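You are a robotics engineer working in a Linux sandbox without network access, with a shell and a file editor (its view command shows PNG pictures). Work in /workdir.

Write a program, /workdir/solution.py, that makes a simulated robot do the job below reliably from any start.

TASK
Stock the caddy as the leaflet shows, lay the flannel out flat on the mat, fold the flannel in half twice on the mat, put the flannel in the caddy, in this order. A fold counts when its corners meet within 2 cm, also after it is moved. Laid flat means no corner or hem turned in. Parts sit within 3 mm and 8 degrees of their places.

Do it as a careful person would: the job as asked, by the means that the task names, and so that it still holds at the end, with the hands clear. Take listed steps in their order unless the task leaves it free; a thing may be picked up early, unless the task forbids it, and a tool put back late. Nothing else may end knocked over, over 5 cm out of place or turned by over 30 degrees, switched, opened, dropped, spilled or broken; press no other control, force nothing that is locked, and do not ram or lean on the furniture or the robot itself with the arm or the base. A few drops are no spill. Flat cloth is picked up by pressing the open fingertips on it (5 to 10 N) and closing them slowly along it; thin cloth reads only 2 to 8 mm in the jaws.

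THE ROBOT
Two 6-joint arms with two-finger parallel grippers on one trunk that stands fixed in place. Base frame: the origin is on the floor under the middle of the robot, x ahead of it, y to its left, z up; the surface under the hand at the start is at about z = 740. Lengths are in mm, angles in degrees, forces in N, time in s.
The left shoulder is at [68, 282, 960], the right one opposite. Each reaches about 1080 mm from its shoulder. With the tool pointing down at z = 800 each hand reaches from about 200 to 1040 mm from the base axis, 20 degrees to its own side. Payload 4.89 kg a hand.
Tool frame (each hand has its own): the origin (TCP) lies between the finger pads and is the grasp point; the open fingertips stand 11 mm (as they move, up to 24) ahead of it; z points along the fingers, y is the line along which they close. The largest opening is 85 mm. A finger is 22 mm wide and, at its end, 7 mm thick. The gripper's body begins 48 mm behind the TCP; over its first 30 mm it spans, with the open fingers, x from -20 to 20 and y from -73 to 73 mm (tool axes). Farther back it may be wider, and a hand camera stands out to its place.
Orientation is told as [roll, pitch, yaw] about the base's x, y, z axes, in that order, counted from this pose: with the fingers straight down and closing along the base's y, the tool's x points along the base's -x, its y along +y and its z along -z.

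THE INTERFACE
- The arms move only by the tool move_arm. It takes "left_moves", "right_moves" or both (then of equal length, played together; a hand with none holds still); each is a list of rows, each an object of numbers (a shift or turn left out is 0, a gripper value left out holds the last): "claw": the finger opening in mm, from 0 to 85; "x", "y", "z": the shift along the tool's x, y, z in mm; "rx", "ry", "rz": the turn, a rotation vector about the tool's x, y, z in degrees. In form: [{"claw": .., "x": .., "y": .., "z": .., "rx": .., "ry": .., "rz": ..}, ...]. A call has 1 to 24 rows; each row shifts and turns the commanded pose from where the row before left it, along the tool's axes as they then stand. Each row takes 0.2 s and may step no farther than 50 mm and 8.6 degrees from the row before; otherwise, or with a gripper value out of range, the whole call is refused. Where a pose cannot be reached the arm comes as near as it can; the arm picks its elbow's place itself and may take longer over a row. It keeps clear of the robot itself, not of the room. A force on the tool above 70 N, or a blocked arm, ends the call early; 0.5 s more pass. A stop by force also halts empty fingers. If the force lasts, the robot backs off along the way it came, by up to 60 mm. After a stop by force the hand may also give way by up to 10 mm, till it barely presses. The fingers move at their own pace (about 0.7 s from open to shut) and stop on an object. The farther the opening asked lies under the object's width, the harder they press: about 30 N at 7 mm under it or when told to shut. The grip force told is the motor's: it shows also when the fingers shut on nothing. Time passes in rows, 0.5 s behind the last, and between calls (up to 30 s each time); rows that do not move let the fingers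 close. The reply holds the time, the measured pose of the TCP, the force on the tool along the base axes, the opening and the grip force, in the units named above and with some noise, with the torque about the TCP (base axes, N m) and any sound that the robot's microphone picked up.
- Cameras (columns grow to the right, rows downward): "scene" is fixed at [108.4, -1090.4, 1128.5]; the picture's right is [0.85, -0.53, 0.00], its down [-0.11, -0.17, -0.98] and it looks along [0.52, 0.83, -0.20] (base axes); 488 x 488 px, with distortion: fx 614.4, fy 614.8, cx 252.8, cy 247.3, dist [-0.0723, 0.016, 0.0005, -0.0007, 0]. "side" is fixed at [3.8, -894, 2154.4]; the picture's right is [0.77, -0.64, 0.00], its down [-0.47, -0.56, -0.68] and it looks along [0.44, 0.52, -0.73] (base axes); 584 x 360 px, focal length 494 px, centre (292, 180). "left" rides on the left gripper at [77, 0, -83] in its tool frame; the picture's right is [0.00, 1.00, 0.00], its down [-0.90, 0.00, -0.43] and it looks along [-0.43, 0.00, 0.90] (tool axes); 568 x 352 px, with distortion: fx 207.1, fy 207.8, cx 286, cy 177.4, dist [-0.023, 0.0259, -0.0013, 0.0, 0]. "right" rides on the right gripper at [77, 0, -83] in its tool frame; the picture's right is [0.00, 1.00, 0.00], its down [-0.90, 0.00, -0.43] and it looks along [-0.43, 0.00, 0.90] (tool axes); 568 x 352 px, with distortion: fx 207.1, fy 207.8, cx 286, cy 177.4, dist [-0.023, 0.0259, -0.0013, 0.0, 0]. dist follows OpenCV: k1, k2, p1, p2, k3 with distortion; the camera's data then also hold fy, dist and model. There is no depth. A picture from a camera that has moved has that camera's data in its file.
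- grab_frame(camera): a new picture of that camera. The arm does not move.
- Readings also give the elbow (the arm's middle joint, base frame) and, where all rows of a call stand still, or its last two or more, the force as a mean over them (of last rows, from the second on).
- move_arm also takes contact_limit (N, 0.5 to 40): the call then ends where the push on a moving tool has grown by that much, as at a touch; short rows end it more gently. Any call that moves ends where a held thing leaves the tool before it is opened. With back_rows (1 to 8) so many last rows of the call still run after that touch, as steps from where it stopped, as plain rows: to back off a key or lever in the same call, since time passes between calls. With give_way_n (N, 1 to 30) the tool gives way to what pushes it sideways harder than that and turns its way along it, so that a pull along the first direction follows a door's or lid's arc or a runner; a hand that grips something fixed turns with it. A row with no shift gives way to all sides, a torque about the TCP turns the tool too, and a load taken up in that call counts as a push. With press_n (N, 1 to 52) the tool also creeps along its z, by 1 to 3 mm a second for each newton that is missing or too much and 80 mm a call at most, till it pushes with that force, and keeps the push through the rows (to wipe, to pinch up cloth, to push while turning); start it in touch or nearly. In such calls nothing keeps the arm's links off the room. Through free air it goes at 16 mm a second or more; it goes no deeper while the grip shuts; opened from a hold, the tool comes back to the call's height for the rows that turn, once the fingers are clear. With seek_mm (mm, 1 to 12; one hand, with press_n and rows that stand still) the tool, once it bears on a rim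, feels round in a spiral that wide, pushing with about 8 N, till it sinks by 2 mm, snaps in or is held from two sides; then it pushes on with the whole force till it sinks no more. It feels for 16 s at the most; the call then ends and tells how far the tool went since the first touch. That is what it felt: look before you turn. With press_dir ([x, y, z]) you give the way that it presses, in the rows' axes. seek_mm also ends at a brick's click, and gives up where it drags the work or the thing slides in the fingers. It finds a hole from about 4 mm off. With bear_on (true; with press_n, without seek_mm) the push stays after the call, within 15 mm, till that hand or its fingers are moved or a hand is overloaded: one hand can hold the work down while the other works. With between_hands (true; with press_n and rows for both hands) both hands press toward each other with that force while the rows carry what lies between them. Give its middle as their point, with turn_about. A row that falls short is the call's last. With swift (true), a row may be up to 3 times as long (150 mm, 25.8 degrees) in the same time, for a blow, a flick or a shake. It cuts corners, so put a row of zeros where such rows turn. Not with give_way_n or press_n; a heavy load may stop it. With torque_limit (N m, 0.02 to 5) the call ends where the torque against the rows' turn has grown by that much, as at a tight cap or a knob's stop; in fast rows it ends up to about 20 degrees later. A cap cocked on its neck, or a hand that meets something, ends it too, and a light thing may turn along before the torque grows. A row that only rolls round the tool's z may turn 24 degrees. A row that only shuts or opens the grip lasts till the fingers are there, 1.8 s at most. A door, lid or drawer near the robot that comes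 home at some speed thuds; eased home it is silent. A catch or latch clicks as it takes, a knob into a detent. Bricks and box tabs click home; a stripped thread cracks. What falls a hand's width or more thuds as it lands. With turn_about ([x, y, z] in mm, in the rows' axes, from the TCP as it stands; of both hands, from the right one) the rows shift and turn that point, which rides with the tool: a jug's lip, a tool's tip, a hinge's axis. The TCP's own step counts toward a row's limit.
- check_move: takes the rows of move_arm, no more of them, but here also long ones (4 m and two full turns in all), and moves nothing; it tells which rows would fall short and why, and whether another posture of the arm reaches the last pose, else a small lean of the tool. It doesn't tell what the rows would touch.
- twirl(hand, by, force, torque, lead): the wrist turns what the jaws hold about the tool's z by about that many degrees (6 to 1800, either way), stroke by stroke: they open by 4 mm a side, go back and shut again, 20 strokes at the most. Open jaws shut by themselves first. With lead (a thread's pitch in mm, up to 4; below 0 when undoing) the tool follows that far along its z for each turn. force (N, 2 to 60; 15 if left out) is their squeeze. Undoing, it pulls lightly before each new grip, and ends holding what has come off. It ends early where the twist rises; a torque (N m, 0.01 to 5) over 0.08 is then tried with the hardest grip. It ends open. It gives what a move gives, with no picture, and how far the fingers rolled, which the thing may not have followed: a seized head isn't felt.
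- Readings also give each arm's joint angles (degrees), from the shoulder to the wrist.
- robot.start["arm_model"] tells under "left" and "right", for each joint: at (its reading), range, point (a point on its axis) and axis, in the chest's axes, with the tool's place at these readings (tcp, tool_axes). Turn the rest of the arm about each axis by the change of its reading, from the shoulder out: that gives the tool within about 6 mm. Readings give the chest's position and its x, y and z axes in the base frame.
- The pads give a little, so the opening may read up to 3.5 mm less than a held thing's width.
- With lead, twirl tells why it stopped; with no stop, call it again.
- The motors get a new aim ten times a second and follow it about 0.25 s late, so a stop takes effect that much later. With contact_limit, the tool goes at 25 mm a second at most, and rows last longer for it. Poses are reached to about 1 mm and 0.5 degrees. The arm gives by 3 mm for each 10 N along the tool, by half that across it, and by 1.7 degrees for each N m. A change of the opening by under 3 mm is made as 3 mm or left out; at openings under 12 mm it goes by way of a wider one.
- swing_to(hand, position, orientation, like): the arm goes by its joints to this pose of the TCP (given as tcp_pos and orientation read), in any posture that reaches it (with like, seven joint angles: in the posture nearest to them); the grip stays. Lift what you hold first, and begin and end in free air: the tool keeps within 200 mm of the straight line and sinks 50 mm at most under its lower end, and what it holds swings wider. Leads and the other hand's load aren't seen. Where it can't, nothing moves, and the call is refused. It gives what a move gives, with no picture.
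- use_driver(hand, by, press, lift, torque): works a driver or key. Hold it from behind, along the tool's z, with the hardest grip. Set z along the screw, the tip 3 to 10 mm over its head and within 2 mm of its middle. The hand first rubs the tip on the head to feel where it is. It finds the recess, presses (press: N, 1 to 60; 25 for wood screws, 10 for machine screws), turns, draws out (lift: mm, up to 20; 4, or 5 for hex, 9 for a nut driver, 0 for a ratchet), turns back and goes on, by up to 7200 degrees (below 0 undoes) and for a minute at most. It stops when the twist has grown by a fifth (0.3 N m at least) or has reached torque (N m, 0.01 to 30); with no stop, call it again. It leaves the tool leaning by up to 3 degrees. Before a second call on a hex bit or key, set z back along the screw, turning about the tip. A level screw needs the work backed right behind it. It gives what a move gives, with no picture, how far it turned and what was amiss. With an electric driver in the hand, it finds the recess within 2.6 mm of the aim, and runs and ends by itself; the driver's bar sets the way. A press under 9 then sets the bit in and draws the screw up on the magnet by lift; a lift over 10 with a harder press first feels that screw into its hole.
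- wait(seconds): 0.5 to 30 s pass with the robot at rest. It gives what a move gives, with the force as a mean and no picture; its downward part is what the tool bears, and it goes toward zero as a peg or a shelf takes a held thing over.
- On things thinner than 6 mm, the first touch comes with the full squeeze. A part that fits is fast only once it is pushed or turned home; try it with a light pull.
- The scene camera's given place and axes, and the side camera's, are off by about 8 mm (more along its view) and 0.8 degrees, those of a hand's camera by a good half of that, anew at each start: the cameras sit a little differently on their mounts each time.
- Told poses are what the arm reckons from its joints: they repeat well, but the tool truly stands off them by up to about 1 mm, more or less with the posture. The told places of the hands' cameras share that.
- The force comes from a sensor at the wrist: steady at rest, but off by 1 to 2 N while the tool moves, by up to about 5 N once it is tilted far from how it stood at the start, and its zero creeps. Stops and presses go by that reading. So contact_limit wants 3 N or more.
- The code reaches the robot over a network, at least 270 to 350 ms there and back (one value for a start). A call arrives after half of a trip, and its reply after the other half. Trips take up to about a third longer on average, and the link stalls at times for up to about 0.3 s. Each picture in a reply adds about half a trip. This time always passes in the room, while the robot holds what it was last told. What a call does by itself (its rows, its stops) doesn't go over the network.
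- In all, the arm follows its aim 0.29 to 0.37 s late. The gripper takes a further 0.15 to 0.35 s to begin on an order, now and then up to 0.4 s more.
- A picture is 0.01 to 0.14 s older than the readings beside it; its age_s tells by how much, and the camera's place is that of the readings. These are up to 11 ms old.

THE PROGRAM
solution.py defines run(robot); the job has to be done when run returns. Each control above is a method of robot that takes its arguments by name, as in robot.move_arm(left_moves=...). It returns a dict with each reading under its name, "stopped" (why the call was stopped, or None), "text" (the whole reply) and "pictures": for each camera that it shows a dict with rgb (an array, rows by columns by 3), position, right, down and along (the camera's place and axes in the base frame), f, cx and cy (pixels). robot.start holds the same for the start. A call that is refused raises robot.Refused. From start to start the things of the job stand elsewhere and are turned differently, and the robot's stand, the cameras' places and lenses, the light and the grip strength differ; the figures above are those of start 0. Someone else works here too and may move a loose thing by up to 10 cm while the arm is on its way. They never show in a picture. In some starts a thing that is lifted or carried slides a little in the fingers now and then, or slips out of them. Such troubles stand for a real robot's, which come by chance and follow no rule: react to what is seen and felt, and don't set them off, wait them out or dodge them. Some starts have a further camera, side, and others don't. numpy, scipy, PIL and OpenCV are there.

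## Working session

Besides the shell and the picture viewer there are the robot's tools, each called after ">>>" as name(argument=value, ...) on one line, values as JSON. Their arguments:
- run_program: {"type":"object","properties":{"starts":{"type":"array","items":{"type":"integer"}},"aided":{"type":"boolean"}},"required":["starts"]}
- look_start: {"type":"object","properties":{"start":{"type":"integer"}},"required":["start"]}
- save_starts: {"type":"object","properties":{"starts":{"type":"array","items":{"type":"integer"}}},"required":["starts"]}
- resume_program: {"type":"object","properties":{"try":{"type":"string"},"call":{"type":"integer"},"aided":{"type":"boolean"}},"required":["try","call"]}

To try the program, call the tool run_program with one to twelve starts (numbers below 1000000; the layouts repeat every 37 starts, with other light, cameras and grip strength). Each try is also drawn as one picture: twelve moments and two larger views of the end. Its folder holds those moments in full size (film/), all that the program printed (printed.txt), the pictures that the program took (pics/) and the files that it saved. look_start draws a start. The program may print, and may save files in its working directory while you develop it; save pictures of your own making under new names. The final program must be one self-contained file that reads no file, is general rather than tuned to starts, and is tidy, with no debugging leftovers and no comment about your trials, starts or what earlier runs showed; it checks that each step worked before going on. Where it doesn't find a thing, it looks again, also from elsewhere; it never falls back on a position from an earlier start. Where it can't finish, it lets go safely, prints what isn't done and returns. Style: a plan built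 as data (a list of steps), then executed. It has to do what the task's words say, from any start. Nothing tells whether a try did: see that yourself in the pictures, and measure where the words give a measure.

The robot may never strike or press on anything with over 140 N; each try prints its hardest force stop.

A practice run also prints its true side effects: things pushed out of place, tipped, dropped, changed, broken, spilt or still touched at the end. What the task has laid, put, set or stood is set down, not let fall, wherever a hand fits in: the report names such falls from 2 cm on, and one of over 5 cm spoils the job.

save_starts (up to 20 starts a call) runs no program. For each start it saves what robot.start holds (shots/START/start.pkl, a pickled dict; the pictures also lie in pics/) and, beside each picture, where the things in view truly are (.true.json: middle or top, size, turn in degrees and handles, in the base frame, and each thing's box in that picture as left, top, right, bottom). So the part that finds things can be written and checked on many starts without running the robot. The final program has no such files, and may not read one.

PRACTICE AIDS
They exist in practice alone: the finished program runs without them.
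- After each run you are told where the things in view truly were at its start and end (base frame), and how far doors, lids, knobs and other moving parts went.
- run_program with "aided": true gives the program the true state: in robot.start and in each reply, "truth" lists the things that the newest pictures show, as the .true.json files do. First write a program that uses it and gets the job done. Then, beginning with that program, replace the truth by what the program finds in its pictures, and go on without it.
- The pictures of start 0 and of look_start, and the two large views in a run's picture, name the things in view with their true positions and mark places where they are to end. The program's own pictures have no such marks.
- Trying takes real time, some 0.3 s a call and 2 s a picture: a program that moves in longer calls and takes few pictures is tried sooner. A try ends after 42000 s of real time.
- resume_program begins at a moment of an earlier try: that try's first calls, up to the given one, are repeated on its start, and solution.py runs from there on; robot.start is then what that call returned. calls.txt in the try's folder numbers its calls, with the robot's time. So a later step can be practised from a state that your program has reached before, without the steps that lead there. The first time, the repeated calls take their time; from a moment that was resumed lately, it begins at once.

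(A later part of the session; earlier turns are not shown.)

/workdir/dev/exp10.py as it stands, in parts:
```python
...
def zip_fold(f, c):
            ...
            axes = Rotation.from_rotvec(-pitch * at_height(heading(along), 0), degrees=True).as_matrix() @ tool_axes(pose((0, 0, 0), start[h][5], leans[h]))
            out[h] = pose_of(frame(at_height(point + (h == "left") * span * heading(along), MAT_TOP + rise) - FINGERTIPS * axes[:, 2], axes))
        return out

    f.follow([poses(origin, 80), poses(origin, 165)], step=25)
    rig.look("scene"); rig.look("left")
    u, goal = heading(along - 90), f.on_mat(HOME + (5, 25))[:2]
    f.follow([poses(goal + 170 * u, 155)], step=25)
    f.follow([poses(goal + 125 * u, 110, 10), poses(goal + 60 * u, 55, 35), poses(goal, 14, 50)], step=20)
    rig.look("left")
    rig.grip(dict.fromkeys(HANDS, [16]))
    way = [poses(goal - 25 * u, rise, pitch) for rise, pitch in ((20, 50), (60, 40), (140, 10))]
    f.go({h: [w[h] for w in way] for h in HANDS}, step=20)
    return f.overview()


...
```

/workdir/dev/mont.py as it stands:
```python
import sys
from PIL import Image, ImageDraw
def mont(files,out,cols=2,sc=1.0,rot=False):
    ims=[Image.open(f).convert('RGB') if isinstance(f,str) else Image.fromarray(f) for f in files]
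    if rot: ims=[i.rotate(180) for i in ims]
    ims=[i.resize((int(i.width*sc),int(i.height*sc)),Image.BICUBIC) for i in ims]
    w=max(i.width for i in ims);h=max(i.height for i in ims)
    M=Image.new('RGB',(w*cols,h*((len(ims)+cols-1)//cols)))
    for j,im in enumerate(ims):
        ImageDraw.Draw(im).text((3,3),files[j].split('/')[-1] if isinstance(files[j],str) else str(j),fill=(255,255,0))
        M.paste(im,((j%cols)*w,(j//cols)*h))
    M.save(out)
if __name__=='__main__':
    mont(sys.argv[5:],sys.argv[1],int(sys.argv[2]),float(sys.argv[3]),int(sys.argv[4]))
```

```bash
cd /workdir; cat src/f_fold.py src/c_see.py
```

```text
# ---------------------------------------------------------------- handling the flannel

FINGERTIPS = tip_ahead(0.0)
STRADDLE, BITE, PINCH_FORCE = 50.0, 18.0, 5.0
HOME = np.array([30.0, 30.0]) - np.array(MAT_SIZE) / 2
HANG, STIFFNESS = 287.0, 0.75
FLING = ((70, 330), (-55, 320), (50, 320), (170, 300), (200, 320), (180, 280), (180, 150), (120, 50), (20, 28), (0, 8))
CLEAR = pose((600, -120, 950), 20)


class Hem(NamedTuple):
    """One of the two hems that run from the mat's near right corner: its direction, and the direction into the cloth."""
    along: float
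    inward: float
    start: tuple = (0.0, 0.0)

    @property
    def sense(self):
        return int(np.sign(self.inward - self.along))


NEAR_HEM, RIGHT_HEM, FAR_HEM = Hem(90.0, 0.0), Hem(0.0, 90.0), Hem(90.0, 180.0, (270.0, 0.0))


def straddle(bite):
    """The opening with which both fingertips come down on a corner that they take so far from its point."""
    return 8 + 2.3 * bite


def tilts(poses):
    return np.array([norm(poses[hand][3:5]) for hand in HANDS])


class Folder:
    """Spreads the flannel, folds it and puts it away."""

    def __init__(self, rig, bench):
        self.rig, self.bench = rig, bench
        self.reversed = dict.fromkeys(HANDS, 0.0)

    @property
    def yaw(self):
        return self.bench.mat[2]

    def on_mat(self, spot, rise=0.0):
        return at_height(placed(spot, self.bench.mat), MAT_TOP + rise)

    def over_mat(self, point):
        return (np.abs(turn_matrix("z", -self.yaw)[:2, :2] @ (point - self.bench.mat[:2])) < np.array(MAT_SIZE) / 2 + 5).all()

    def fingertips(self, hand):
        q = self.rig.aim[hand]
        return q[:3] + FINGERTIPS * tool_axes(q)[:, 2]

    def span(self):
        return norm(self.fingertips("left") - self.fingertips("right"))

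    def holds(self, hand):
        return 1.0 < self.rig.opening(hand) < 20

    def go(self, paths, **options):
        """Move the hands, and make sure that they get there."""
        stopped = self.rig.move(paths, **options)
        if stopped:
            log("SHORT", stopped)  #D
            raise Mishap

    def carry(self, paths, **options):
        """Move the hands, and make sure that they still hold the flannel."""
        self.go(paths, **options)
        if not all(map(self.holds, paths)):
            log("LOST")  #D
            raise Mishap

    def outline(self, hand, spot, half):
        return outline_in(self.rig.look(hand), at_height(spot, MAT_TOP + LAYER), half)

    def overview(self, hands=HANDS):
        """The flannel's outline, seen from high above the mat; of the hands only these move."""
        goals = {"left": leant_to_reach("left", self.on_mat((-25, -15), 345), 0.0), "right": CLEAR}
        self.go({hand: [at_least(self.rig.aim[hand], 880), goals[hand]] for hand in hands}, claw={"left": 85})
        log("OVERVIEW")  #D
        return self.outline("left", self.bench.mat, 300)

    # -- taking hold and letting go

    def take(self, tips, bite=BITE, least=0.0, yaws=None):
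        """Look closely at each hand's tip, set a fingertip on either side of it and pinch it up."""
        rig, yaws = self.rig, {"left": 0.0, "right": 45.0, **(yaws or {})}

        def over(hand, tip, rise, bite=bite):
            point = at_height(tip.point + bite * heading(tip.inward), MAT_TOP + 4 + rise)
            toward = tip.inward + 180 * (heading(tip.inward) @ (point - shoulder(hand))[:2] < 0)
            yaw = yaws[hand] + wrap(tip.inward - yaws[hand], 180)
            return leant_to_reach(hand, point, yaw, tip_ahead(straddle(bite)), toward, least)

        self.go({hand: [at_least(rig.aim[hand], 880), over(hand, tip, 130), over(hand, tip, 75)] for hand, tip in tips.items()},
                claw=dict.fromkeys(tips, straddle(bite)))
        for hand, tip in tips.items():
            for depth in (bite, bite + 4, bite + 8):
                old = tip  #D
                tip = tip.refound(self.outline(hand, tip.point, 90))
                log("PINCH", hand, old.point, tip.point, tip.inward, norm(over(hand, tip, 0)[3:5]))  #D
                self.go({hand: [over(hand, tip, rise, depth) for rise in (45, 15, 0)]})
                rig.grip({hand: straddle(depth) * np.array([1, 1, 1, 0.6, 0.3, 0, 0])}, press_n=PINCH_FORCE, press_dir=downward(rig.aim[hand]))
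                rig.look(hand)  #D
                rig.move({hand: [shifted(rig.aim[hand], 12 * UP)]})
                if self.holds(hand):
                    break
                self.go({hand: [over(hand, tip, 75)]}, claw={hand: straddle(depth + 4)})
            else:
                raise Mishap
            self.reversed[hand] = 180.0 * (abs(wrap(tip.inward - rig.aim[hand][5])) > 90)

    def take_hem(self, hem, outline, bite=BITE, least=0.0, yaws=None):
        corners = corners_of(outline, self.yaw)
        along = bearing(corners[hem.sense] - corners[0])
        self.take({"right": Tip(corners[0], along + 45 * hem.sense), "left": Tip(corners[hem.sense], along + 135 * hem.sense)}, bite, least, yaws)

    def let_go(self, hands):
        """Press the pinched corners on the ground and open the fingers on them, which draws the pinch out again."""
        rig = self.rig
        rig.grip({hand: [0, 0, 0, 0, 18, 18, 32, 32, 42, 42, STRADDLE] for hand in hands}, press_n=4.0)
        rig.move({hand: [shifted(rig.aim[hand], 70 * UP)] for hand in hands}, step=35)
        for hand in hands: rig.look(hand)  #D

    def put_down(self):
        """Bring the flannel down on the mat, if a hand still holds it, and open the hands."""
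        rig = self.rig
        hand = next(filter(self.holds, HANDS), None)
        for other in HANDS[::-1]:
            if other != hand:
                rig.grip({other: [STRADDLE]})
                rig.move({other: [at_least(rig.aim[other], 900), PARKED[other]]})
        if hand:
            stations = [self.held(hand, self.on_mat(HOME + ahead, rise), self.yaw + 45) for ahead, rise in ((140, 430), (40, 25))]
            rig.move({hand: stations})
            rig.grip({hand: [STRADDLE]})

    # -- holding it with both hands

    def held(self, hand, point, inward, least=0.0):
        """The pose in which the hand holds its tip at this point, with the cloth toward inward."""
        return leant_to_reach(hand, point, wrap(inward - self.reversed[hand]), FINGERTIPS, least=least)

    def stretched(self, middle, along, span, splay, leans=(0.0, 0.0), twist=0.0):
        """The poses in which the hands hold the ends of a line; the tips are turned off that line by splay."""
        half = at_height(span / 2 * heading(along), 0)

        def poses(left, right):
            return {"left": self.held("left", middle + half, along + 180 - splay, left), "right": self.held("right", middle - half, along + splay + twist, right)}

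        left, right = tilts(poses(*leans))
        if abs(along) < 45:  # The left arm reaches over the right hand, which has to pass between its wrist and its elbow.
            right = max(right, left + 14 * min(1.0, (middle[2] - MAT_TOP) / 100))
            left = max(left, right - 32)
        return poses(left, right)

    def holding(self, hem, span, ahead, rise, leans=(0.0, 0.0), splay=45.0, twist=0.0):
        """The poses in which the hands hold the hem, so far ahead of its place at the mat's edge."""
        middle = self.on_mat(HOME + hem.start + ahead * heading(hem.inward) + span / 2 * heading(hem.along), rise)
        return self.stretched(middle, self.yaw + hem.along, span, splay * hem.sense, leans, twist)

    def follow(self, stations, **options):
        self.carry({hand: [poses[hand] for poses in stations] for hand in HANDS}, **options)

    def stretch(self, hem, poses, span, most, pull=3.0):
        """Widen the span until the cloth between the hands is taut; poses(span) tells where the hands are."""
        rig, along, pulls = self.rig, at_height(heading(self.yaw + hem.along), 0), []
        for span in np.arange(span, max(span + 1, most), 7.0):
            self.follow([poses(span)] * 3)
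            pulls.append((rig.force("right") - rig.force("left")) @ along / 2)
            if pulls[-1] - min(pulls) > 0.7 * pull:
                break
        log("STRETCH", span, np.round(np.array(pulls) - min(pulls), 1).tolist())  #D
        return span - max(pulls[-1] - min(pulls) - pull, 0) / STIFFNESS

    def shake(self, poses):
        """Shake the creases out of the hanging flannel; poses(offset) tells where the hands are."""
        def rows(offsets):
            stations = [poses(offset) for offset in offsets]
            self.carry({hand: [station[hand] for station in stations] for hand in stations[0]}, step=149, turn=25, swift=True)
        self.rig.look("scene")  #D
        for kind in V["shake"]:
            log("SHAKE", kind)  #D
            rows({"a": [72, -72] * 6 + [0], "p": [72, 72, -72, -72] * 3 + [72, 72, 0], "t": [72, -72, 0] * 4}[kind])
            self.rig.look("scene")  #D
            self.rig.look("scene")  #D
            self.rig.robot.wait(seconds=1.0)
            self.rig.look("scene")  #D

    def fling(self, hem):
        """Lift the held hem, pull it taut, shake the flannel, fling it out over the mat and draw it back."""
        span, leans = self.span() - 10, tilts(self.holding(hem, 290, 200, 325))

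        def poses(span, ahead=100.0, rise=330.0):
            return self.holding(hem, span, ahead, rise, min(1.0, rise / 280) * leans)

        self.follow([poses(span, 40, 150), poses(span)], step=35)
        span = self.stretch(hem, poses, span, 310)
        self.shake(lambda offset: poses(span, 100 + offset))
        span = self.stretch(hem, poses, span - 7, 310)
        log("LAY fling", hem.along, span, leans)  #D
        self.follow([poses(span, 150)] * 4)
        self.follow([poses(span, *station) for station in FLING], step=149, turn=25, swift=True)
        self.let_go(HANDS)

    def draw_over_edge(self):
        """Lift the held hem, turn it to the far side, shake the flannel before the table and draw it up over the edge."""
        span = self.span() - 10
        along = bearing(self.fingertips("left") - self.fingertips("right")) - self.yaw

        def poses(span, ahead=350.0, rise=335.0, lean=35.0, twist=0.0):
            return self.holding(FAR_HEM, span, ahead, rise, (lean, lean), twist=twist)

        turning = [self.stretched(self.on_mat(HOME + np.array(spot), rise), self.yaw + angle, span, 45)
                   for spot, rise, angle in (((130, 40), 150, along), ((110, 70), 330, 0.7 * along + 27), ((50, 120), 335, 0.3 * along + 63))]
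        self.follow(turning + [poses(span)], step=35)
        span = self.stretch(FAR_HEM, poses, span, 310)
        self.shake(lambda offset: poses(span, 350 + offset))
        span = self.stretch(FAR_HEM, poses, span - 7, 310)
        end = next(ahead for ahead in range(0, 100, 4) if tilts(poses(span, ahead, 10, 0))[1] < 58)
        lean = tilts(poses(span, end, 10, 0))[1]
        twist = np.clip(1.5 * lean - 20, 0, 40)
        log("LAY edge", span, end, lean)  #D
        self.follow([poses(span, 380), poses(span, 380, 170), poses(span, 270, 95, 25), poses(span, end + 60, 35, 0, twist), poses(span, end, 10 + lean / 6, 0, twist)], step=30)
        if lean < 25:
            self.let_go(HANDS)
        else:
            self.rig.grip({"right": [20]})
            self.go({"right": [shifted(self.rig.aim["right"], (-5, -5, 70))]})
            self.let_go(["left"])

    # -- spreading

    def draw_out(self, tip):
        """Lift the flannel by this tip and draw it across the mat; returns its outline round the tail, by the right hand."""
        def along_diagonal(ahead, rise):
            return self.held("left", self.on_mat(HOME + (0, 15) + ahead * heading(45), rise), self.yaw + 225)

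        self.take({"left": tip}, bite=14.0)
        self.carry({"left": [shifted(self.rig.aim["left"], 150 * UP), along_diagonal(40, 435)]}, step=40)
        self.shake(lambda offset: {"left": along_diagonal(40 + offset, 435)})
        self.carry({"left": [along_diagonal(-35, 435)] * 4 + [along_diagonal(15, 385), along_diagonal(250, 170), along_diagonal(385, 25)]}, step=35)
        self.go({"right": [leant_to_reach("right", self.on_mat(HOME + 10, 200), 45.0)]}, claw={"right": STRADDLE})
        log("TAILPIC")  #D
        return self.outline("right", self.on_mat(HOME + 70), 190)

    def open_up(self, outline):
        """Get the heaped flannel by two neighbouring corners."""
        tip = sharpest_tip(outline, self.over_mat)
        for attempt in range(4):
            outline = self.draw_out(tip)
            tip = tip_at(outline, extreme(outline, self.yaw + 225))
            length = norm(tip.point - self.fingertips("left")[:2])
            log("TAIL", tip.point, tip.inward, length)  #D
            if 325 < length < (380 if attempt < 2 and not V["wipe"] else 450):
                break
            if not V["wipe"] and length > 290:
                tip = beside(outline, tip, 70.0)
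            self.rig.grip({"left": [STRADDLE]})
            self.go({"left": [shifted(self.rig.aim["left"], 80 * UP)], "right": [CLEAR]})
        else:
            raise Mishap
        self.take({"right": tip})
        span = self.span() - 10
        leans = tilts(self.holding(NEAR_HEM, span + 20, 230, 290, splay=0.0))

        def poses(span, ahead=230.0, rise=290.0):
            return self.holding(NEAR_HEM, span, ahead, rise, min(1.0, rise / 250) * leans, 0.0)

        self.follow([poses(span, 60, 150), poses(span)], step=35)
        span = self.stretch(NEAR_HEM, poses, span, min(span + 70, 430), 1.5)
        log("LAY triangle", span)  #D
        self.follow([poses(span, 230, 255), poses(span, 120, 130), poses(span, 20, 40), poses(span, -15, 12)], step=35)
        self.let_go(["left"])
        outline = self.overview(["left"])
        if V["wipe"]:  #D
            apex = tip_at(outline, extreme(outline, self.yaw - 10))  #D
            at = lambda d, rise=0: leant_to_reach("left", at_height(apex.point + d * heading(apex.inward), MAT_TOP + 7 + rise), wrap(apex.inward, 180), FINGERTIPS)  #D
            self.go({"left": [at(35, 100), at(35, 20), at(35)]}, claw={"left": 0})  #D
            self.rig.move({"left": [at(35)] * 5 + [at(85)]}, step=10, press_n=V["wipe"])  #D
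            outline = self.overview(["left"])  #D
        self.take({"left": tip_at(outline, extreme(outline, self.yaw - 10))})
        log("SPAN", self.span())  #D
        if not 170 < self.span() < 315:
            raise Mishap

    def is_flat(self, outline):
        corners = corners_of(outline, self.yaw)
        sides, stray = norm(corners - np.roll(corners, -1, axis=0)), misfit(outline, corners).max()
        log("FLAT?", coverage(outline), sides, stray)  #D
        return np.abs(sides - CLOTH).max() < 18 and stray < 14

    def spread(self):
        hem = RIGHT_HEM
        for _ in range(8):
            try:
                outline = self.overview()
                if self.is_flat(outline):
                    return outline
                if self.rig.reading["t"] > LIMIT: raise Failed  #D
                corners = corners_of(outline, self.yaw)
                hem = NEAR_HEM if hem == RIGHT_HEM else RIGHT_HEM
                if norm(corners[hem.sense] - corners[0]) < 200:
                    hem = NEAR_HEM if hem == RIGHT_HEM else RIGHT_HEM
                if coverage(outline) < 0.55 or norm(corners[hem.sense] - corners[0]) < 200:
                    hem = RIGHT_HEM
                    self.open_up(outline)
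                else:
                    self.take_hem(hem, outline)
                if hem == RIGHT_HEM and V["edge"]:
                    self.draw_over_edge()
                else:
                    self.fling(hem)
            except Mishap:
                where()  #D
                self.put_down()
        raise Failed("the flannel would not lie flat")

    # -- folding

    def fold(self, hem, outline, bite, least):
        """Lift the flannel by the hem, lay its lower half down backward and bring the upper half back over it."""
        rig, inset, leans = self.rig, bite / np.sqrt(2), (least, least)
        self.take_hem(hem, outline, bite, least, {"left": self.yaw + hem.along + 135 * hem.sense})
        span = self.span() - 10

        def poses(span, ahead=-10.0, rise=HANG + 25):
            return self.holding(hem, span, ahead, rise, leans)

        self.follow([poses(span, 25, 150), poses(span)], step=30)
        span = self.stretch(hem, poses, span, span + 40, 1.2)
        rig.look("scene")  #D
        self.follow([poses(span, ahead, rise) for ahead, rise in ((-10, HANG + 10), (45, HANG - 30), (160, 160), (95, 115), (70, 75))], step=25)
        guesses = {hand: Tip(self.on_mat(HOME + 12 * heading(hem.inward) + along * heading(hem.along))[:2], self.yaw + hem.along + splay * hem.sense)
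                   for hand, along, splay in (("right", -inset, 45), ("left", span + inset, 135))}
        right, left = (tip.refound(self.outline(hand, tip.point, 110), 60).point for hand, tip in guesses.items())
        log("GOALS", right, left, right - guesses["right"].point, left - guesses["left"].point, span, norm(right - left))  #D
        along = bearing(left - right)

        def landing(ahead, rise):
            middle = (right + left) / 2 + (inset + ahead) * heading(along + 90 * hem.sense)
            return self.stretched(at_height(middle, MAT_TOP + rise), along, span, 45 * hem.sense, leans)

        self.follow([landing(20, 45), landing(0, 12)], step=15)
        for hand in HANDS: rig.look(hand)  #D
        self.let_go(HANDS)
        outline = self.overview()
        corners = corners_of(outline, self.yaw)  #D
        log("FOLDED", norm(corners - np.roll(corners, -1, axis=0)), misfit(outline, corners).max())  #D
        return outline

    def stow(self, outline):
        rig, bench = self.rig, self.bench
        self.go({"left": [PARKED["left"]]})
        self.take({"right": Tip(corners_of(outline, self.yaw)[0], self.yaw + 45)}, bite=28.0)

        def over_tray(ahead, rise):
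            return self.held("right", at_height(bench.in_caddy(TRAY_MIDDLE + ahead * heading(45)), TRAY_FLOOR + rise), bench.caddy[2] + 45)

        lift = [self.held("right", self.fingertips("right") + way, self.yaw + 45) for way in ((25, 25, 100), (35, 35, 240))]
        self.carry({"right": lift + [over_tray(110, 250)] * 4}, step=25)
        rig.look("scene")  #D
        self.carry({"right": [over_tray(110, 190), over_tray(40, 130), over_tray(-45, 55), over_tray(-72, 16)]}, step=20)
        self.let_go(["right"])
        rig.move({"right": [pose(at_height(bench.in_caddy(TRAY_MIDDLE), 950))]}, claw={"right": 85})
        log("STOWED")  #D
        rig.look("right")


# ---------------------------------------------------------------- seeing the flannel

CLOTH, LAYER = 300.0, 3.0


def cloth_mask(view):
    """The pixels that show the yellow flannel."""
    rgb = cv2.GaussianBlur(view.rgb, (0, 0), 0.7)
    red, green, blue = np.moveaxis(np.log(rgb + 4), -1, 0)
    amount = (rgb[..., 0] + rgb[..., 1]) / 2 - rgb[..., 2]
    mask = ((green - blue) - 0.6 * np.abs(red - green) > 0.38) & (amount > 12)
    inner = ndimage.binary_erosion(mask, iterations=2)
    return inner | (mask & (amount > 0.45 * ndimage.maximum_filter(amount, 5)))


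def outline_in(view, middle, half):
    """The flannel's outline on the level plane through middle, as plane points."""
    points = grid(middle, (half, half), 1.0, middle[2])
    patch = ndimage.binary_opening(view.sample(cloth_mask(view), points) > 0.5)
    contours = cv2.findContours(patch.astype(np.uint8), cv2.RETR_EXTERNAL, cv2.CHAIN_APPROX_NONE)[0]
    best = max(contours, key=cv2.contourArea, default=None)
    if best is None or cv2.contourArea(best) < 600:
        raise Mishap
    return points[best[:, 0, 1], best[:, 0, 0], :2]


def extreme(points, angle, band=1.5):
    reach = points @ heading(angle)
    return points[reach > reach.max() - band].mean(axis=0)


def coverage(outline):
    """The share of the open flannel's area that this outline holds."""
    return cv2.contourArea(outline.astype(np.float32)) / CLOTH ** 2


class Tip(NamedTuple):
    """A point of the flannel's outline, and the direction from there into the cloth."""
    point: np.ndarray
    inward: float

    def refound(self, outline, reach=45.0):
        """The same tip on this outline."""
        near = outline[norm(outline - self.point) < reach]
        if len(near) < 20:
            raise Mishap
        depth = near @ heading(self.inward) + 0.25 * np.abs((near - self.point) @ heading(self.inward + 90))
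        return self._replace(point=near[depth < depth.min() + 1.5].mean(axis=0))


def tip_at(outline, point):
    """The tip at this point of the outline; it points along the middle between its two sides."""
    near = outline[norm(outline - point) < 45] - point
    return Tip(point, bearing((near / np.maximum(norm(near), 10)[:, None]).sum(axis=0)))


def sharpest_tip(outline, allowed):
    """The allowed tip that has the least cloth round it."""
    contour, spots = outline.astype(np.float32), np.mgrid[-20:21:2, -20:21:2].reshape(2, -1).T
    spots = spots[norm(spots) <= 20]

    def bulk(point):
        return 1000 * (not allowed(point)) + sum(cv2.pointPolygonTest(contour, tuple(map(float, spot)), False) > 0 for spot in point + spots)

    return tip_at(outline, min(cv2.convexHull(contour)[:, 0].astype(float), key=bulk))


def corners_of(outline, yaw):
    """The corners of an outline that lies about square to the yaw: near right, far right, far left, near left."""
    return np.array([extreme(outline, yaw + angle) for angle in (225, 315, 45, 135)])


def misfit(outline, corners):
    """How far the sides between the corners are from the outline, for 30 points on each side."""
    sides = np.linspace(corners, np.roll(corners, -1, axis=0), 30, axis=1)
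    return spatial.cKDTree(outline).query(sides)[0]


def beside(outline, tip, distance):
    """The point of the straighter side that lies at this distance from the tip."""
    ring = np.roll(outline, -norm(outline - tip.point).argmin(), axis=0)
    sides = [side[:np.argmax(norm(side - tip.point) > distance + 25)] for side in (ring, ring[::-1])]
    side = min(sides, key=lambda side: np.abs((side - side[0]) @ across(unit(side[-1] - side[0]))).mean())
    point = side[np.argmax(norm(side - tip.point) > distance)]
    normal = across(unit(side[-1] - side[len(side) // 2]))
    inside = cv2.pointPolygonTest(outline.astype(np.float32), tuple(map(float, point + 6 * normal)), False) > 0
    return Tip(point, bearing(normal if inside else -normal))
```

```bash
cd /workdir; cat dev/mock.py dev/t36.py; cat dev/ovs.py dev/pq.py dev/lc.sh
```

```text
# kinematic dry run of the cloth motions
from lib import *
import numpy as np, traceback
g=load('src/a_core.py','src/b_fit.py','src/d_bench.py','src/c_see.py','src/e_stock.py','src/f_fold.py'); globals().update(g)
g['log']=lambda *a: None
def balls(hand,q,opening):
    p=Posture(hand,q); A=tool_axes(q); out=[]
    def seg(a,b,r,n=8): out.extend([(*x,r) for x in np.linspace(a,b,n)])
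    normal=at_height(heading(p.azimuth+90),0)*SIDE[hand]
    seg(shoulder(hand)-138*normal,p.elbow-138*normal,58,14); seg(p.elbow-138*normal,p.elbow,60,4); seg(p.elbow,p.forearm_end,45,14)
    seg(p.forearm_end+30*normal,p.inner_wrist,45,5); seg(p.inner_wrist,p.wrist,45,5); seg(p.wrist-30*A[:,2],q[:3]-100*A[:,2],44,6)
    seg(q[:3]+A@[84,-15,-90],q[:3]+A@[84,15,-90],26,2)
    for s in (1,-1): seg(q[:3]+A@[0,s*(opening/2+3),15],q[:3]+A@[0,s*(opening/4+32),-62],17,5)
    return np.array(out)
class MockRig(Rig):
    def __init__(s):
        s.q={'left':pose((695,324,985)),'right':pose((628,-202,984))}; s.o=dict(left=85.,right=85.); s.aim=dict(s.q); s.reading={'t':0}; s.stats={}; s.robot=s
    def pose(s,hand,tool=None): return s.q[hand]
    def opening(s,h): return max(s.o[h],2.5)
    def force(s,h): return np.zeros(3)
    def look(s,c): return None
    def wait(s,seconds): pass
    def send(s,rows,**o):
        where='<'.join(f.name for f in traceback.extract_stack()[::-1] if f.filename=='sol' and f.name not in('move','go','carry','follow','grip'))
        n=len(list(rows.values())[0]); assert n<=24
        for k in range(n):
            for h,R in rows.items():
                r=R[k]; d=np.array([r.get(a,0) for a in 'xyz']); w=np.array([r.get(a,0) for a in('rx','ry','rz')])
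                assert norm(d)<=50*(3 if o.get("swift") else 1) and norm(w)<=8.6*(3 if o.get("swift") else 1),(where,d,w)
                A=tool_axes(s.q[h]); q=pose_of(frame(s.q[h][:3]+A@d,A@Rotation.from_rotvec(w,degrees=True).as_matrix()))
                q[5]+=360*np.round((s.q[h][5]-q[5])/360); s.q[h]=q; s.o[h]=r.get('claw',s.o[h])
            a,b=(balls(h,s.q[h],s.o[h]) for h in HANDS)
            gap=(norm(a[:,None,:3]-b[:,:3])-a[:,None,3]-b[:,3]).min()
            P=[Posture(h,s.q[h]) for h in HANDS]
            st=s.stats.setdefault(where,[1e9,1e9,0,1e9,0,0,1e9,1e9]); pts=np.vstack([carried(frame(s.q[h][:3],tool_axes(s.q[h])),hand_points(s.o[h],0)) for h in HANDS]+[p.underside() for p in P]); st[6]=min(st[6],*[np.maximum(k.gap(pts),pts[:,2]-k.top).min() for k in BLOCKS]); st[7]=min(st[7],pts[:,2].min()-742); st[0]=min(st[0],gap); st[1]=min(st[1],*[p.spare for p in P]); st[2]=max(st[2],*[abs(p.roll) for p in P]); st[3]=min(st[3],*[p.regular for p in P]); st[4]=max(st[4],*[norm(s.q[h][3:5]) for h in HANDS]); st[5]+=1
        s.reading['t']+=0.2*n+0.9
def poly(pts):
    pts=np.array(pts,float); return np.vstack([np.linspace(a,b,int(norm(a-b))) for a,b in zip(pts,np.roll(pts,-1,0))])
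class B: pass
BLOCKS=[]
def bench(cx,cy):
    b=B(); b.caddy=np.array([cx,cy,0.]); b.mat=np.array([cx+20,cy+345,0.]); b.in_caddy=lambda s: at_height(placed(s,b.caddy),0)
    BLOCKS[:]=[Block(np.array([cx+x,cy+y,0.]),np.array(sz,float),top,1.0) for x,y,sz,top in [(-32,113.5,(236,9),771),(-32,-113.5,(236,9),771),(-145.5,0,(9,236),771),(114,0,(72,236),771),(118,0,(36,210),812),(350,0,(60,320),1000)]]
    return b
def show(rig):
    for k,v in rig.stats.items():
        if v[0]<30 or v[1]<3 or v[2]>165 or v[3]<0.35 or v[6]<8 or v[7]<0 or '-v' in sys.argv: print('  ',k,'gap %d spare %d roll %d reg %.2f lean %d rows %d caddy %d low %d'%tuple(v))
from mock import *
exec(open('/workdir/dev/exp10.py').read(),g)
for cxy in [(813,-40),(813,60)]:
    print(cxy); rig=MockRig(); b=bench(*cxy); f=Folder(rig,b); f.overview=lambda: None
    rig.q['left']=leant_to_reach("left", f.on_mat((-25, -15), 345), 0.0); rig.q['right']=CLEAR.copy(); rig.aim=dict(rig.q)
    P=lambda x,y: f.on_mat(HOME+(x,y))[:2]
    g['zip_fold'](f,np.array([P(-2,-2),P(311,26),P(298,175),P(-16,156)])); show(rig)
# top views of the overview pictures: ovs.py cols half scale runs...
from lib import *
import numpy as np, cv2, re
g=load('src/a_core.py','src/b_fit.py','src/d_bench.py','src/c_see.py'); globals().update(g)
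ims=[]; half=int(sys.argv[2]); sc=float(sys.argv[3])
for a in sys.argv[4:]:
    r,*sel=a.split(':'); P=pics(r); L=open(f'../runs/{r}/log.txt').read().split('\n')
    cal=eval(re.search(r'calibration \S+ (\[.*\])','\n'.join(L)).group(1)); m=np.array(cal[12:14])+[-20,-20]
    I=[int(L[k+1].split()[1]) for k,l in enumerate(L) if l.startswith('OVERVIEW')]
    I=eval('I['+sel[0].replace('~',':')+']') if sel else I[1:]
    for i in np.atleast_1d(I):
        v=view(g,P[i]); pts=grid(m,(half,half),1/sc,745.)
        im=v.sample(v.rgb,pts)[::-1,::-1]
        im=np.ascontiguousarray(np.clip(im*230/np.percentile(im[...,0],97),0,255).astype(np.uint8))
        px=lambda q:(int(sc*(half-(q[1]-m[1]))),int(sc*(half-(q[0]-m[0]))))
        fl=[t for t in P[i]['truth'] or [] if t['name']=='flannel']
        if fl:
            for k,p in enumerate(np.array(fl[0]['own_corners'])):
                u=px(v.position+(p-v.position)*(745-v.position[2])/(p[2]-v.position[2]))
                cv2.circle(im,u,2,(255,0,0),-1); cv2.putText(im,f"{k}:{int(p[2]-743)}",(u[0]+3,u[1]-3),0,0.35,(0,255,255),1)
        k0=[k for k,l in enumerate(L) if l.startswith(f'   pic {i} ')][0]
        for l in L[k0+1:]:
            if l.startswith('OVERVIEW'): break
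            if l.startswith('PINCH'):
                q=np.array(re.findall(r'\[(.*?)\]',l)[1].split(),float); cv2.circle(im,px(q),6,(0,0,255) if 'left' in l else (0,160,0),1)
        cv2.putText(im,f"{r[9:]}/{i} {fl[0]['lies_open'] if fl else ''}",(3,im.shape[0]-5),0,0.4,(255,255,255),1)
        ims.append(im)
mont(ims,'/workdir/v/a.png',int(sys.argv[1]),1.0)
# usage: pq.py out-cols scale crop run:idx,idx run:idx ...   (crop: c = centre crop, f = full)
import sys,pickle
sys.path.insert(0,'/workdir/dev')
from mont import mont
import numpy as np
from PIL import Image, ImageDraw
cols,sc,crop=int(sys.argv[1]),float(sys.argv[2]),sys.argv[3]
ims=[]
for a in sys.argv[4:]:
    run,idx=a.split(':')
    P=pickle.load(open(f'/workdir/runs/{run}/pics.pkl','rb'))
    I=[]
    for t in idx.split(','):
        if '-' in t[1:]: x,y=t.split('-'); I+=list(range(int(x),int(y)+1))
        else: I.append(int(t))
    for i in I:
        if i>=len(P): continue
        im=Image.fromarray(P[i]['rgb'])
        if P[i]['cam'] in('left','right'):
            im=im.rotate(180)
            if crop=='c': im=im.crop((142,50,422,270))
        elif crop=='c': im=im.crop((130,120,410,340))
        else: im=im.crop((0,60,488,412))
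        ImageDraw.Draw(im).text((3,im.size[1]-12),f"{run[8:]} {i} {P[i]['cam']}",fill=(255,60,60))
        ims.append(np.array(im))
mont(ims,'/workdir/v/a.png',cols,sc)
#!/bin/bash
# compact cloth log
awk '/^OVERVIEW/{ov=1;next} /^   pic/{ if(ov){printf "\nov%s:%s",$2,$NF; ov=0}; next} /^   t /{ if($0 ~ /press_n.: 5/){n=split($0,a," "); printf " %s",a[n-1]} if ($0 ~ /force|block|left the/) printf " [[%s]]",substr($0,1,120); next} /^PINCH/{printf " P%s",substr($2,1,1)} /^TAIL/{printf " tail%d",$NF} /^SPAN/{printf " span%d",$2} /^STRETCH/{printf " st%d",$2} /^LAY/{printf " lay%d",$2} /^SLIDE/{printf " sl%d",$2} /^(MISHAP|LOST|SHORT|GOALS|FOLDED|STOW)/{printf " %s",$0}' runs/$1/log.txt | sed 's/np.float64//g; s/  */ /g' | cut -c1-${2:-230}; echo
```

```bash
cd /workdir; ls runs | tail -32 | tr '\n' ' '; grep -l GOALS runs/*/log.txt; for f in $(grep -l GOALS runs/*/log.txt); do echo $f; grep -E "GOALS|FOLDED|STRETCH|pic " $f | cut -c1-200 | tail -32; done | tail -70
```

```text
019_start1 019_start13 019_start14 019_start15 019_start18 019_start24 019_start3 019_start5 019_start6 019_start8 019_start9 020_start1 021_start0 021_start1 021_start13 021_start14 021_start15 021_start18 021_start24 021_start3 021_start5 021_start6 021_start8 021_start9 022_start1 023_start1 024_start1 025_start1 026_start1 027_start1 028_start1 029_start1 runs/023_start1/log.txt
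runs/023_start1/log.txt
   pic 0 left [[631, 133, 741], [650, 427, 769], [936, 442, 752], [943, 132, 746]] 769.0 0.98
   pic 1 right [[631, 133, 741], [650, 427, 769], [936, 442, 752], [943, 132, 746]] 769.0 0.98
   pic 2 right [[630, 129, 748], [650, 426, 769], [936, 442, 752], [935, 130, 746]] 769.0 0.95
   pic 3 left [[629, 129, 758], [650, 426, 769], [936, 442, 752], [933, 130, 746]] 769.0 0.95
   pic 4 left [[629, 129, 758], [649, 428, 769], [938, 438, 752], [935, 127, 743]] 769.0 0.94
   pic 5 left [[629, 129, 758], [649, 428, 769], [938, 438, 752], [934, 126, 746]] 769.0 0.94
   pic 6 left [[629, 129, 758], [653, 431, 767], [944, 421, 751], [932, 131, 752]] 767.0 0.9
STRETCH 283.18 [0.0, 0.5, 2.9]
   pic 7 scene [[662, 116, 1047], [677, 173, 793], [957, 124, 778], [961, 116, 1065]] 1071.0 0.13
   pic 8 right [[661, 194, 816], [685, 186, 748], [959, 139, 743], [964, 196, 824]] 828.0 0.46
   pic 9 left [[661, 195, 816], [685, 186, 748], [959, 139, 743], [964, 196, 824]] 828.0 0.46
GOALS [684.9 173.1] [958.1 142.1] [21.  24.9] [-5.2 -5.3] 280.98 274.95
   pic 10 left [[670, 173, 758], [684, 186, 744], [959, 138, 743], [972, 140, 764]] 769.0 0.45
   pic 11 right [[670, 173, 758], [684, 186, 744], [959, 138, 743], [971, 140, 764]] 769.0 0.45
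   pic 12 left [[663, 183, 758], [683, 185, 745], [959, 136, 743], [963, 134, 753]] 769.0 0.47
   pic 13 right [[663, 183, 758], [683, 185, 745], [959, 136, 743], [963, 134, 753]] 769.0 0.47
   pic 14 left [[663, 183, 758], [683, 185, 745], [959, 136, 743], [963, 134, 753]] 769.0 0.47
FOLDED [299.7 140.6 319.4 115.9] 15.71
   pic 15 right [[663, 183, 758], [683, 185, 745], [959, 136, 743], [963, 134, 753]] 769.0 0.47
   pic 16 right [[667, 183, 765], [676, 193, 743], [940, 127, 743], [946, 125, 753]] 776.0 0.44
   pic 17 left [[666, 183, 775], [675, 193, 753], [939, 127, 743], [946, 124, 753]] 781.0 0.44
   pic 18 left [[666, 183, 775], [675, 193, 753], [938, 129, 743], [946, 128, 752]] 782.0 0.41
STRETCH 77.07 [0.0, 6.4]
   pic 19 scene [[650, 121, 1072], [659, 131, 1050], [619, 101, 784], [706, 94, 800]] 1079.0 0.1
   pic 20 right [[730, 120, 837], [739, 130, 814], [670, 93, 750], [818, 102, 748]] 843.0 0.25
   pic 21 left [[730, 120, 837], [739, 130, 814], [670, 93, 750], [818, 102, 748]] 843.0 0.25
GOALS [670.   95.4] [705.7 200. ] [-15. -28.] [ 20.4 -19. ] 70.15 110.52
   pic 22 left [[671, 99, 773], [683, 106, 751], [670, 92, 750], [818, 102, 747]] 785.0 0.23
   pic 23 right [[671, 99, 773], [682, 106, 751], [670, 92, 750], [818, 102, 747]] 785.0 0.23
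   pic 24 left [[672, 85, 754], [687, 99, 747], [669, 91, 744], [818, 102, 747]] 791.0 0.24
   pic 25 right [[672, 85, 754], [687, 99, 747], [669, 91, 744], [818, 102, 747]] 791.0 0.24
   pic 26 scene [[672, 85, 754], [687, 99, 747], [669, 91, 744], [818, 102, 747]] 791.0 0.24
```

```bash
cd /workdir; python dev/pq.py 4 0.8 f 023_start1:0,7,8,9,14,19,20,21; sed -i 's/poses(goal, 14, 50)\]/poses(goal, 22, 45)]/; s/((20, 50), (60, 40), (140, 10))/((26, 45), (60, 40), (140, 10))/' dev/exp10.py; cd dev; python t36.py -v; cd ..; dev/build.sh src/a_core.py src/b_fit.py src/d_bench.py src/c_see.py src/e_stock.py src/f_fold.py dev/exp10.py
```

```text
(813, -40)
    gap 50 spare 14 roll 114 reg 0.82 lean 58 rows 91 caddy 21 low -1
(813, 60)
    gap 50 spare -39 roll 133 reg 0.38 lean 73 rows 101 caddy -11 low -41
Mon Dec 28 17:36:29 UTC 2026
```

View /workdir/v/a.png

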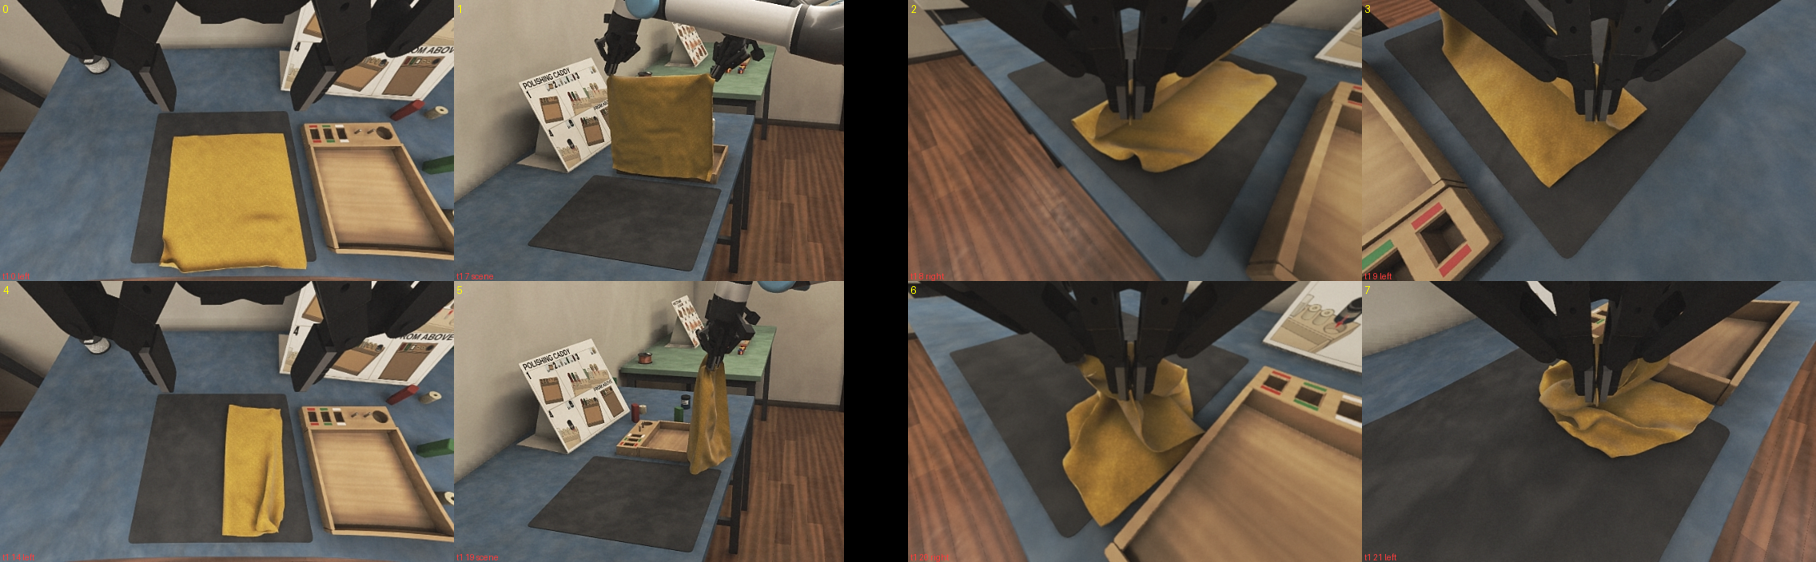

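>>> resume_program(try="027_start1", call=74, aided=true)

```text
start 1: the program ran to its end; ended at 219 s after 27 calls; force stops 0; side effects: none; picture: runs/030_start1/film.png
truly, at the start (base frame, mm): red compound stick middle [997.0, -211.0, 771.0], turned 40.0 degrees; green compound stick middle [843.0, -218.0, 771.0], turned 55.0 degrees; white compound stick middle [751.0, -326.0, 771.0], turned 105.0 degrees; felt drum middle [999.0, -302.0, 754.0], turned 20.0 degrees; felt drum middle [736.0, -191.0, 754.0], turned 3.0 degrees; polish pot middle [859.0, -400.0, 764.0], turned 156.0 degrees; flannel middle [847.0, 331.0, 765.0], its own corners [[851.0, 435.0, 763.0], [825.0, 343.0, 743.0], [818.0, 210.0, 743.0], [904.0, 341.0, 743.0]], 18% lying open; mat top [833.0, 305.0, 742.0], turned -90.0 degrees; caddy top [781.0, -40.0, 746.0], turned -90.0 degrees
truly, at the end (base frame, mm): red compound stick middle [997.0, -211.0, 771.0], turned 40.0 degrees; green compound stick middle [843.0, -218.0, 771.0], turned 55.0 degrees; white compound stick middle [751.0, -326.0, 771.0], turned 105.0 degrees; felt drum middle [999.0, -302.0, 754.0], turned 20.0 degrees; felt drum middle [736.0, -191.0, 754.0], turned 3.0 degrees; polish pot middle [859.0, -400.0, 764.0], turned 156.0 degrees; flannel middle [747.0, 218.0, 756.0], its own corners [[797.0, 308.0, 744.0], [796.0, 302.0, 753.0], [830.0, 283.0, 744.0], [769.0, 251.0, 743.0]], 26% lying open; mat top [833.0, 305.0, 742.0], turned -90.0 degrees; caddy top [781.0, -40.0, 746.0], turned -90.0 degrees; polishing caddy middle [813.0, -40.0, 764.0], turned -90.0 degrees
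```

```bash
cd /workdir; grep -vE "^   t " runs/030_start1/log.txt | cut -c1-160; python dev/pq.py 4 0.8 f 030_start1:0-11
```

```text
calibration 1 [0, 0, 0, 0, 0, 0, 0, 0, 0, 0, 0, 0, 831.4643269681391, 303.7782325728117, -0.13887292517053487]
OVERVIEW
   pic 0 left [[661, 290, 744], [971, 299, 764], [972, 315, 743], [659, 287, 743]] 764.0 0.5
SQUARE [[672.0, 135.0], [985.0, 163.0], [974.0, 310.0], [658.0, 292.0]]
PINCHED 2.5
   pic 1 left [[665, 273, 745], [967, 280, 763], [971, 302, 743], [661, 272, 743]] 764.0 0.47
   pic 2 left [[665, 274, 745], [967, 280, 764], [970, 301, 743], [661, 272, 743]] 796.0 0.46
   pic 3 left [[671, 265, 745], [961, 275, 767], [969, 294, 743], [666, 264, 743]] 831.0 0.42
   pic 4 scene [[671, 265, 745], [961, 275, 767], [969, 294, 743], [666, 264, 743]] 831.0 0.42
   pic 5 left [[673, 264, 745], [961, 274, 767], [969, 294, 743], [667, 263, 743]] 831.0 0.41
   pic 6 left [[686, 274, 744], [952, 271, 769], [966, 292, 743], [669, 263, 743]] 831.0 0.4
ZIP 2.5
SPAN 98.2
   pic 7 scene [[801, 305, 771], [860, 303, 789], [894, 270, 743], [756, 253, 743]] 922.0 0.15
   pic 8 left [[800, 306, 771], [856, 303, 786], [894, 270, 743], [756, 253, 743]] 922.0 0.15
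   pic 9 left [[797, 308, 744], [795, 300, 750], [829, 283, 743], [769, 251, 743]] 788.0 0.25
OVERVIEW
   pic 10 left [[797, 308, 744], [796, 302, 753], [830, 283, 744], [769, 251, 743]] 786.0 0.26
```

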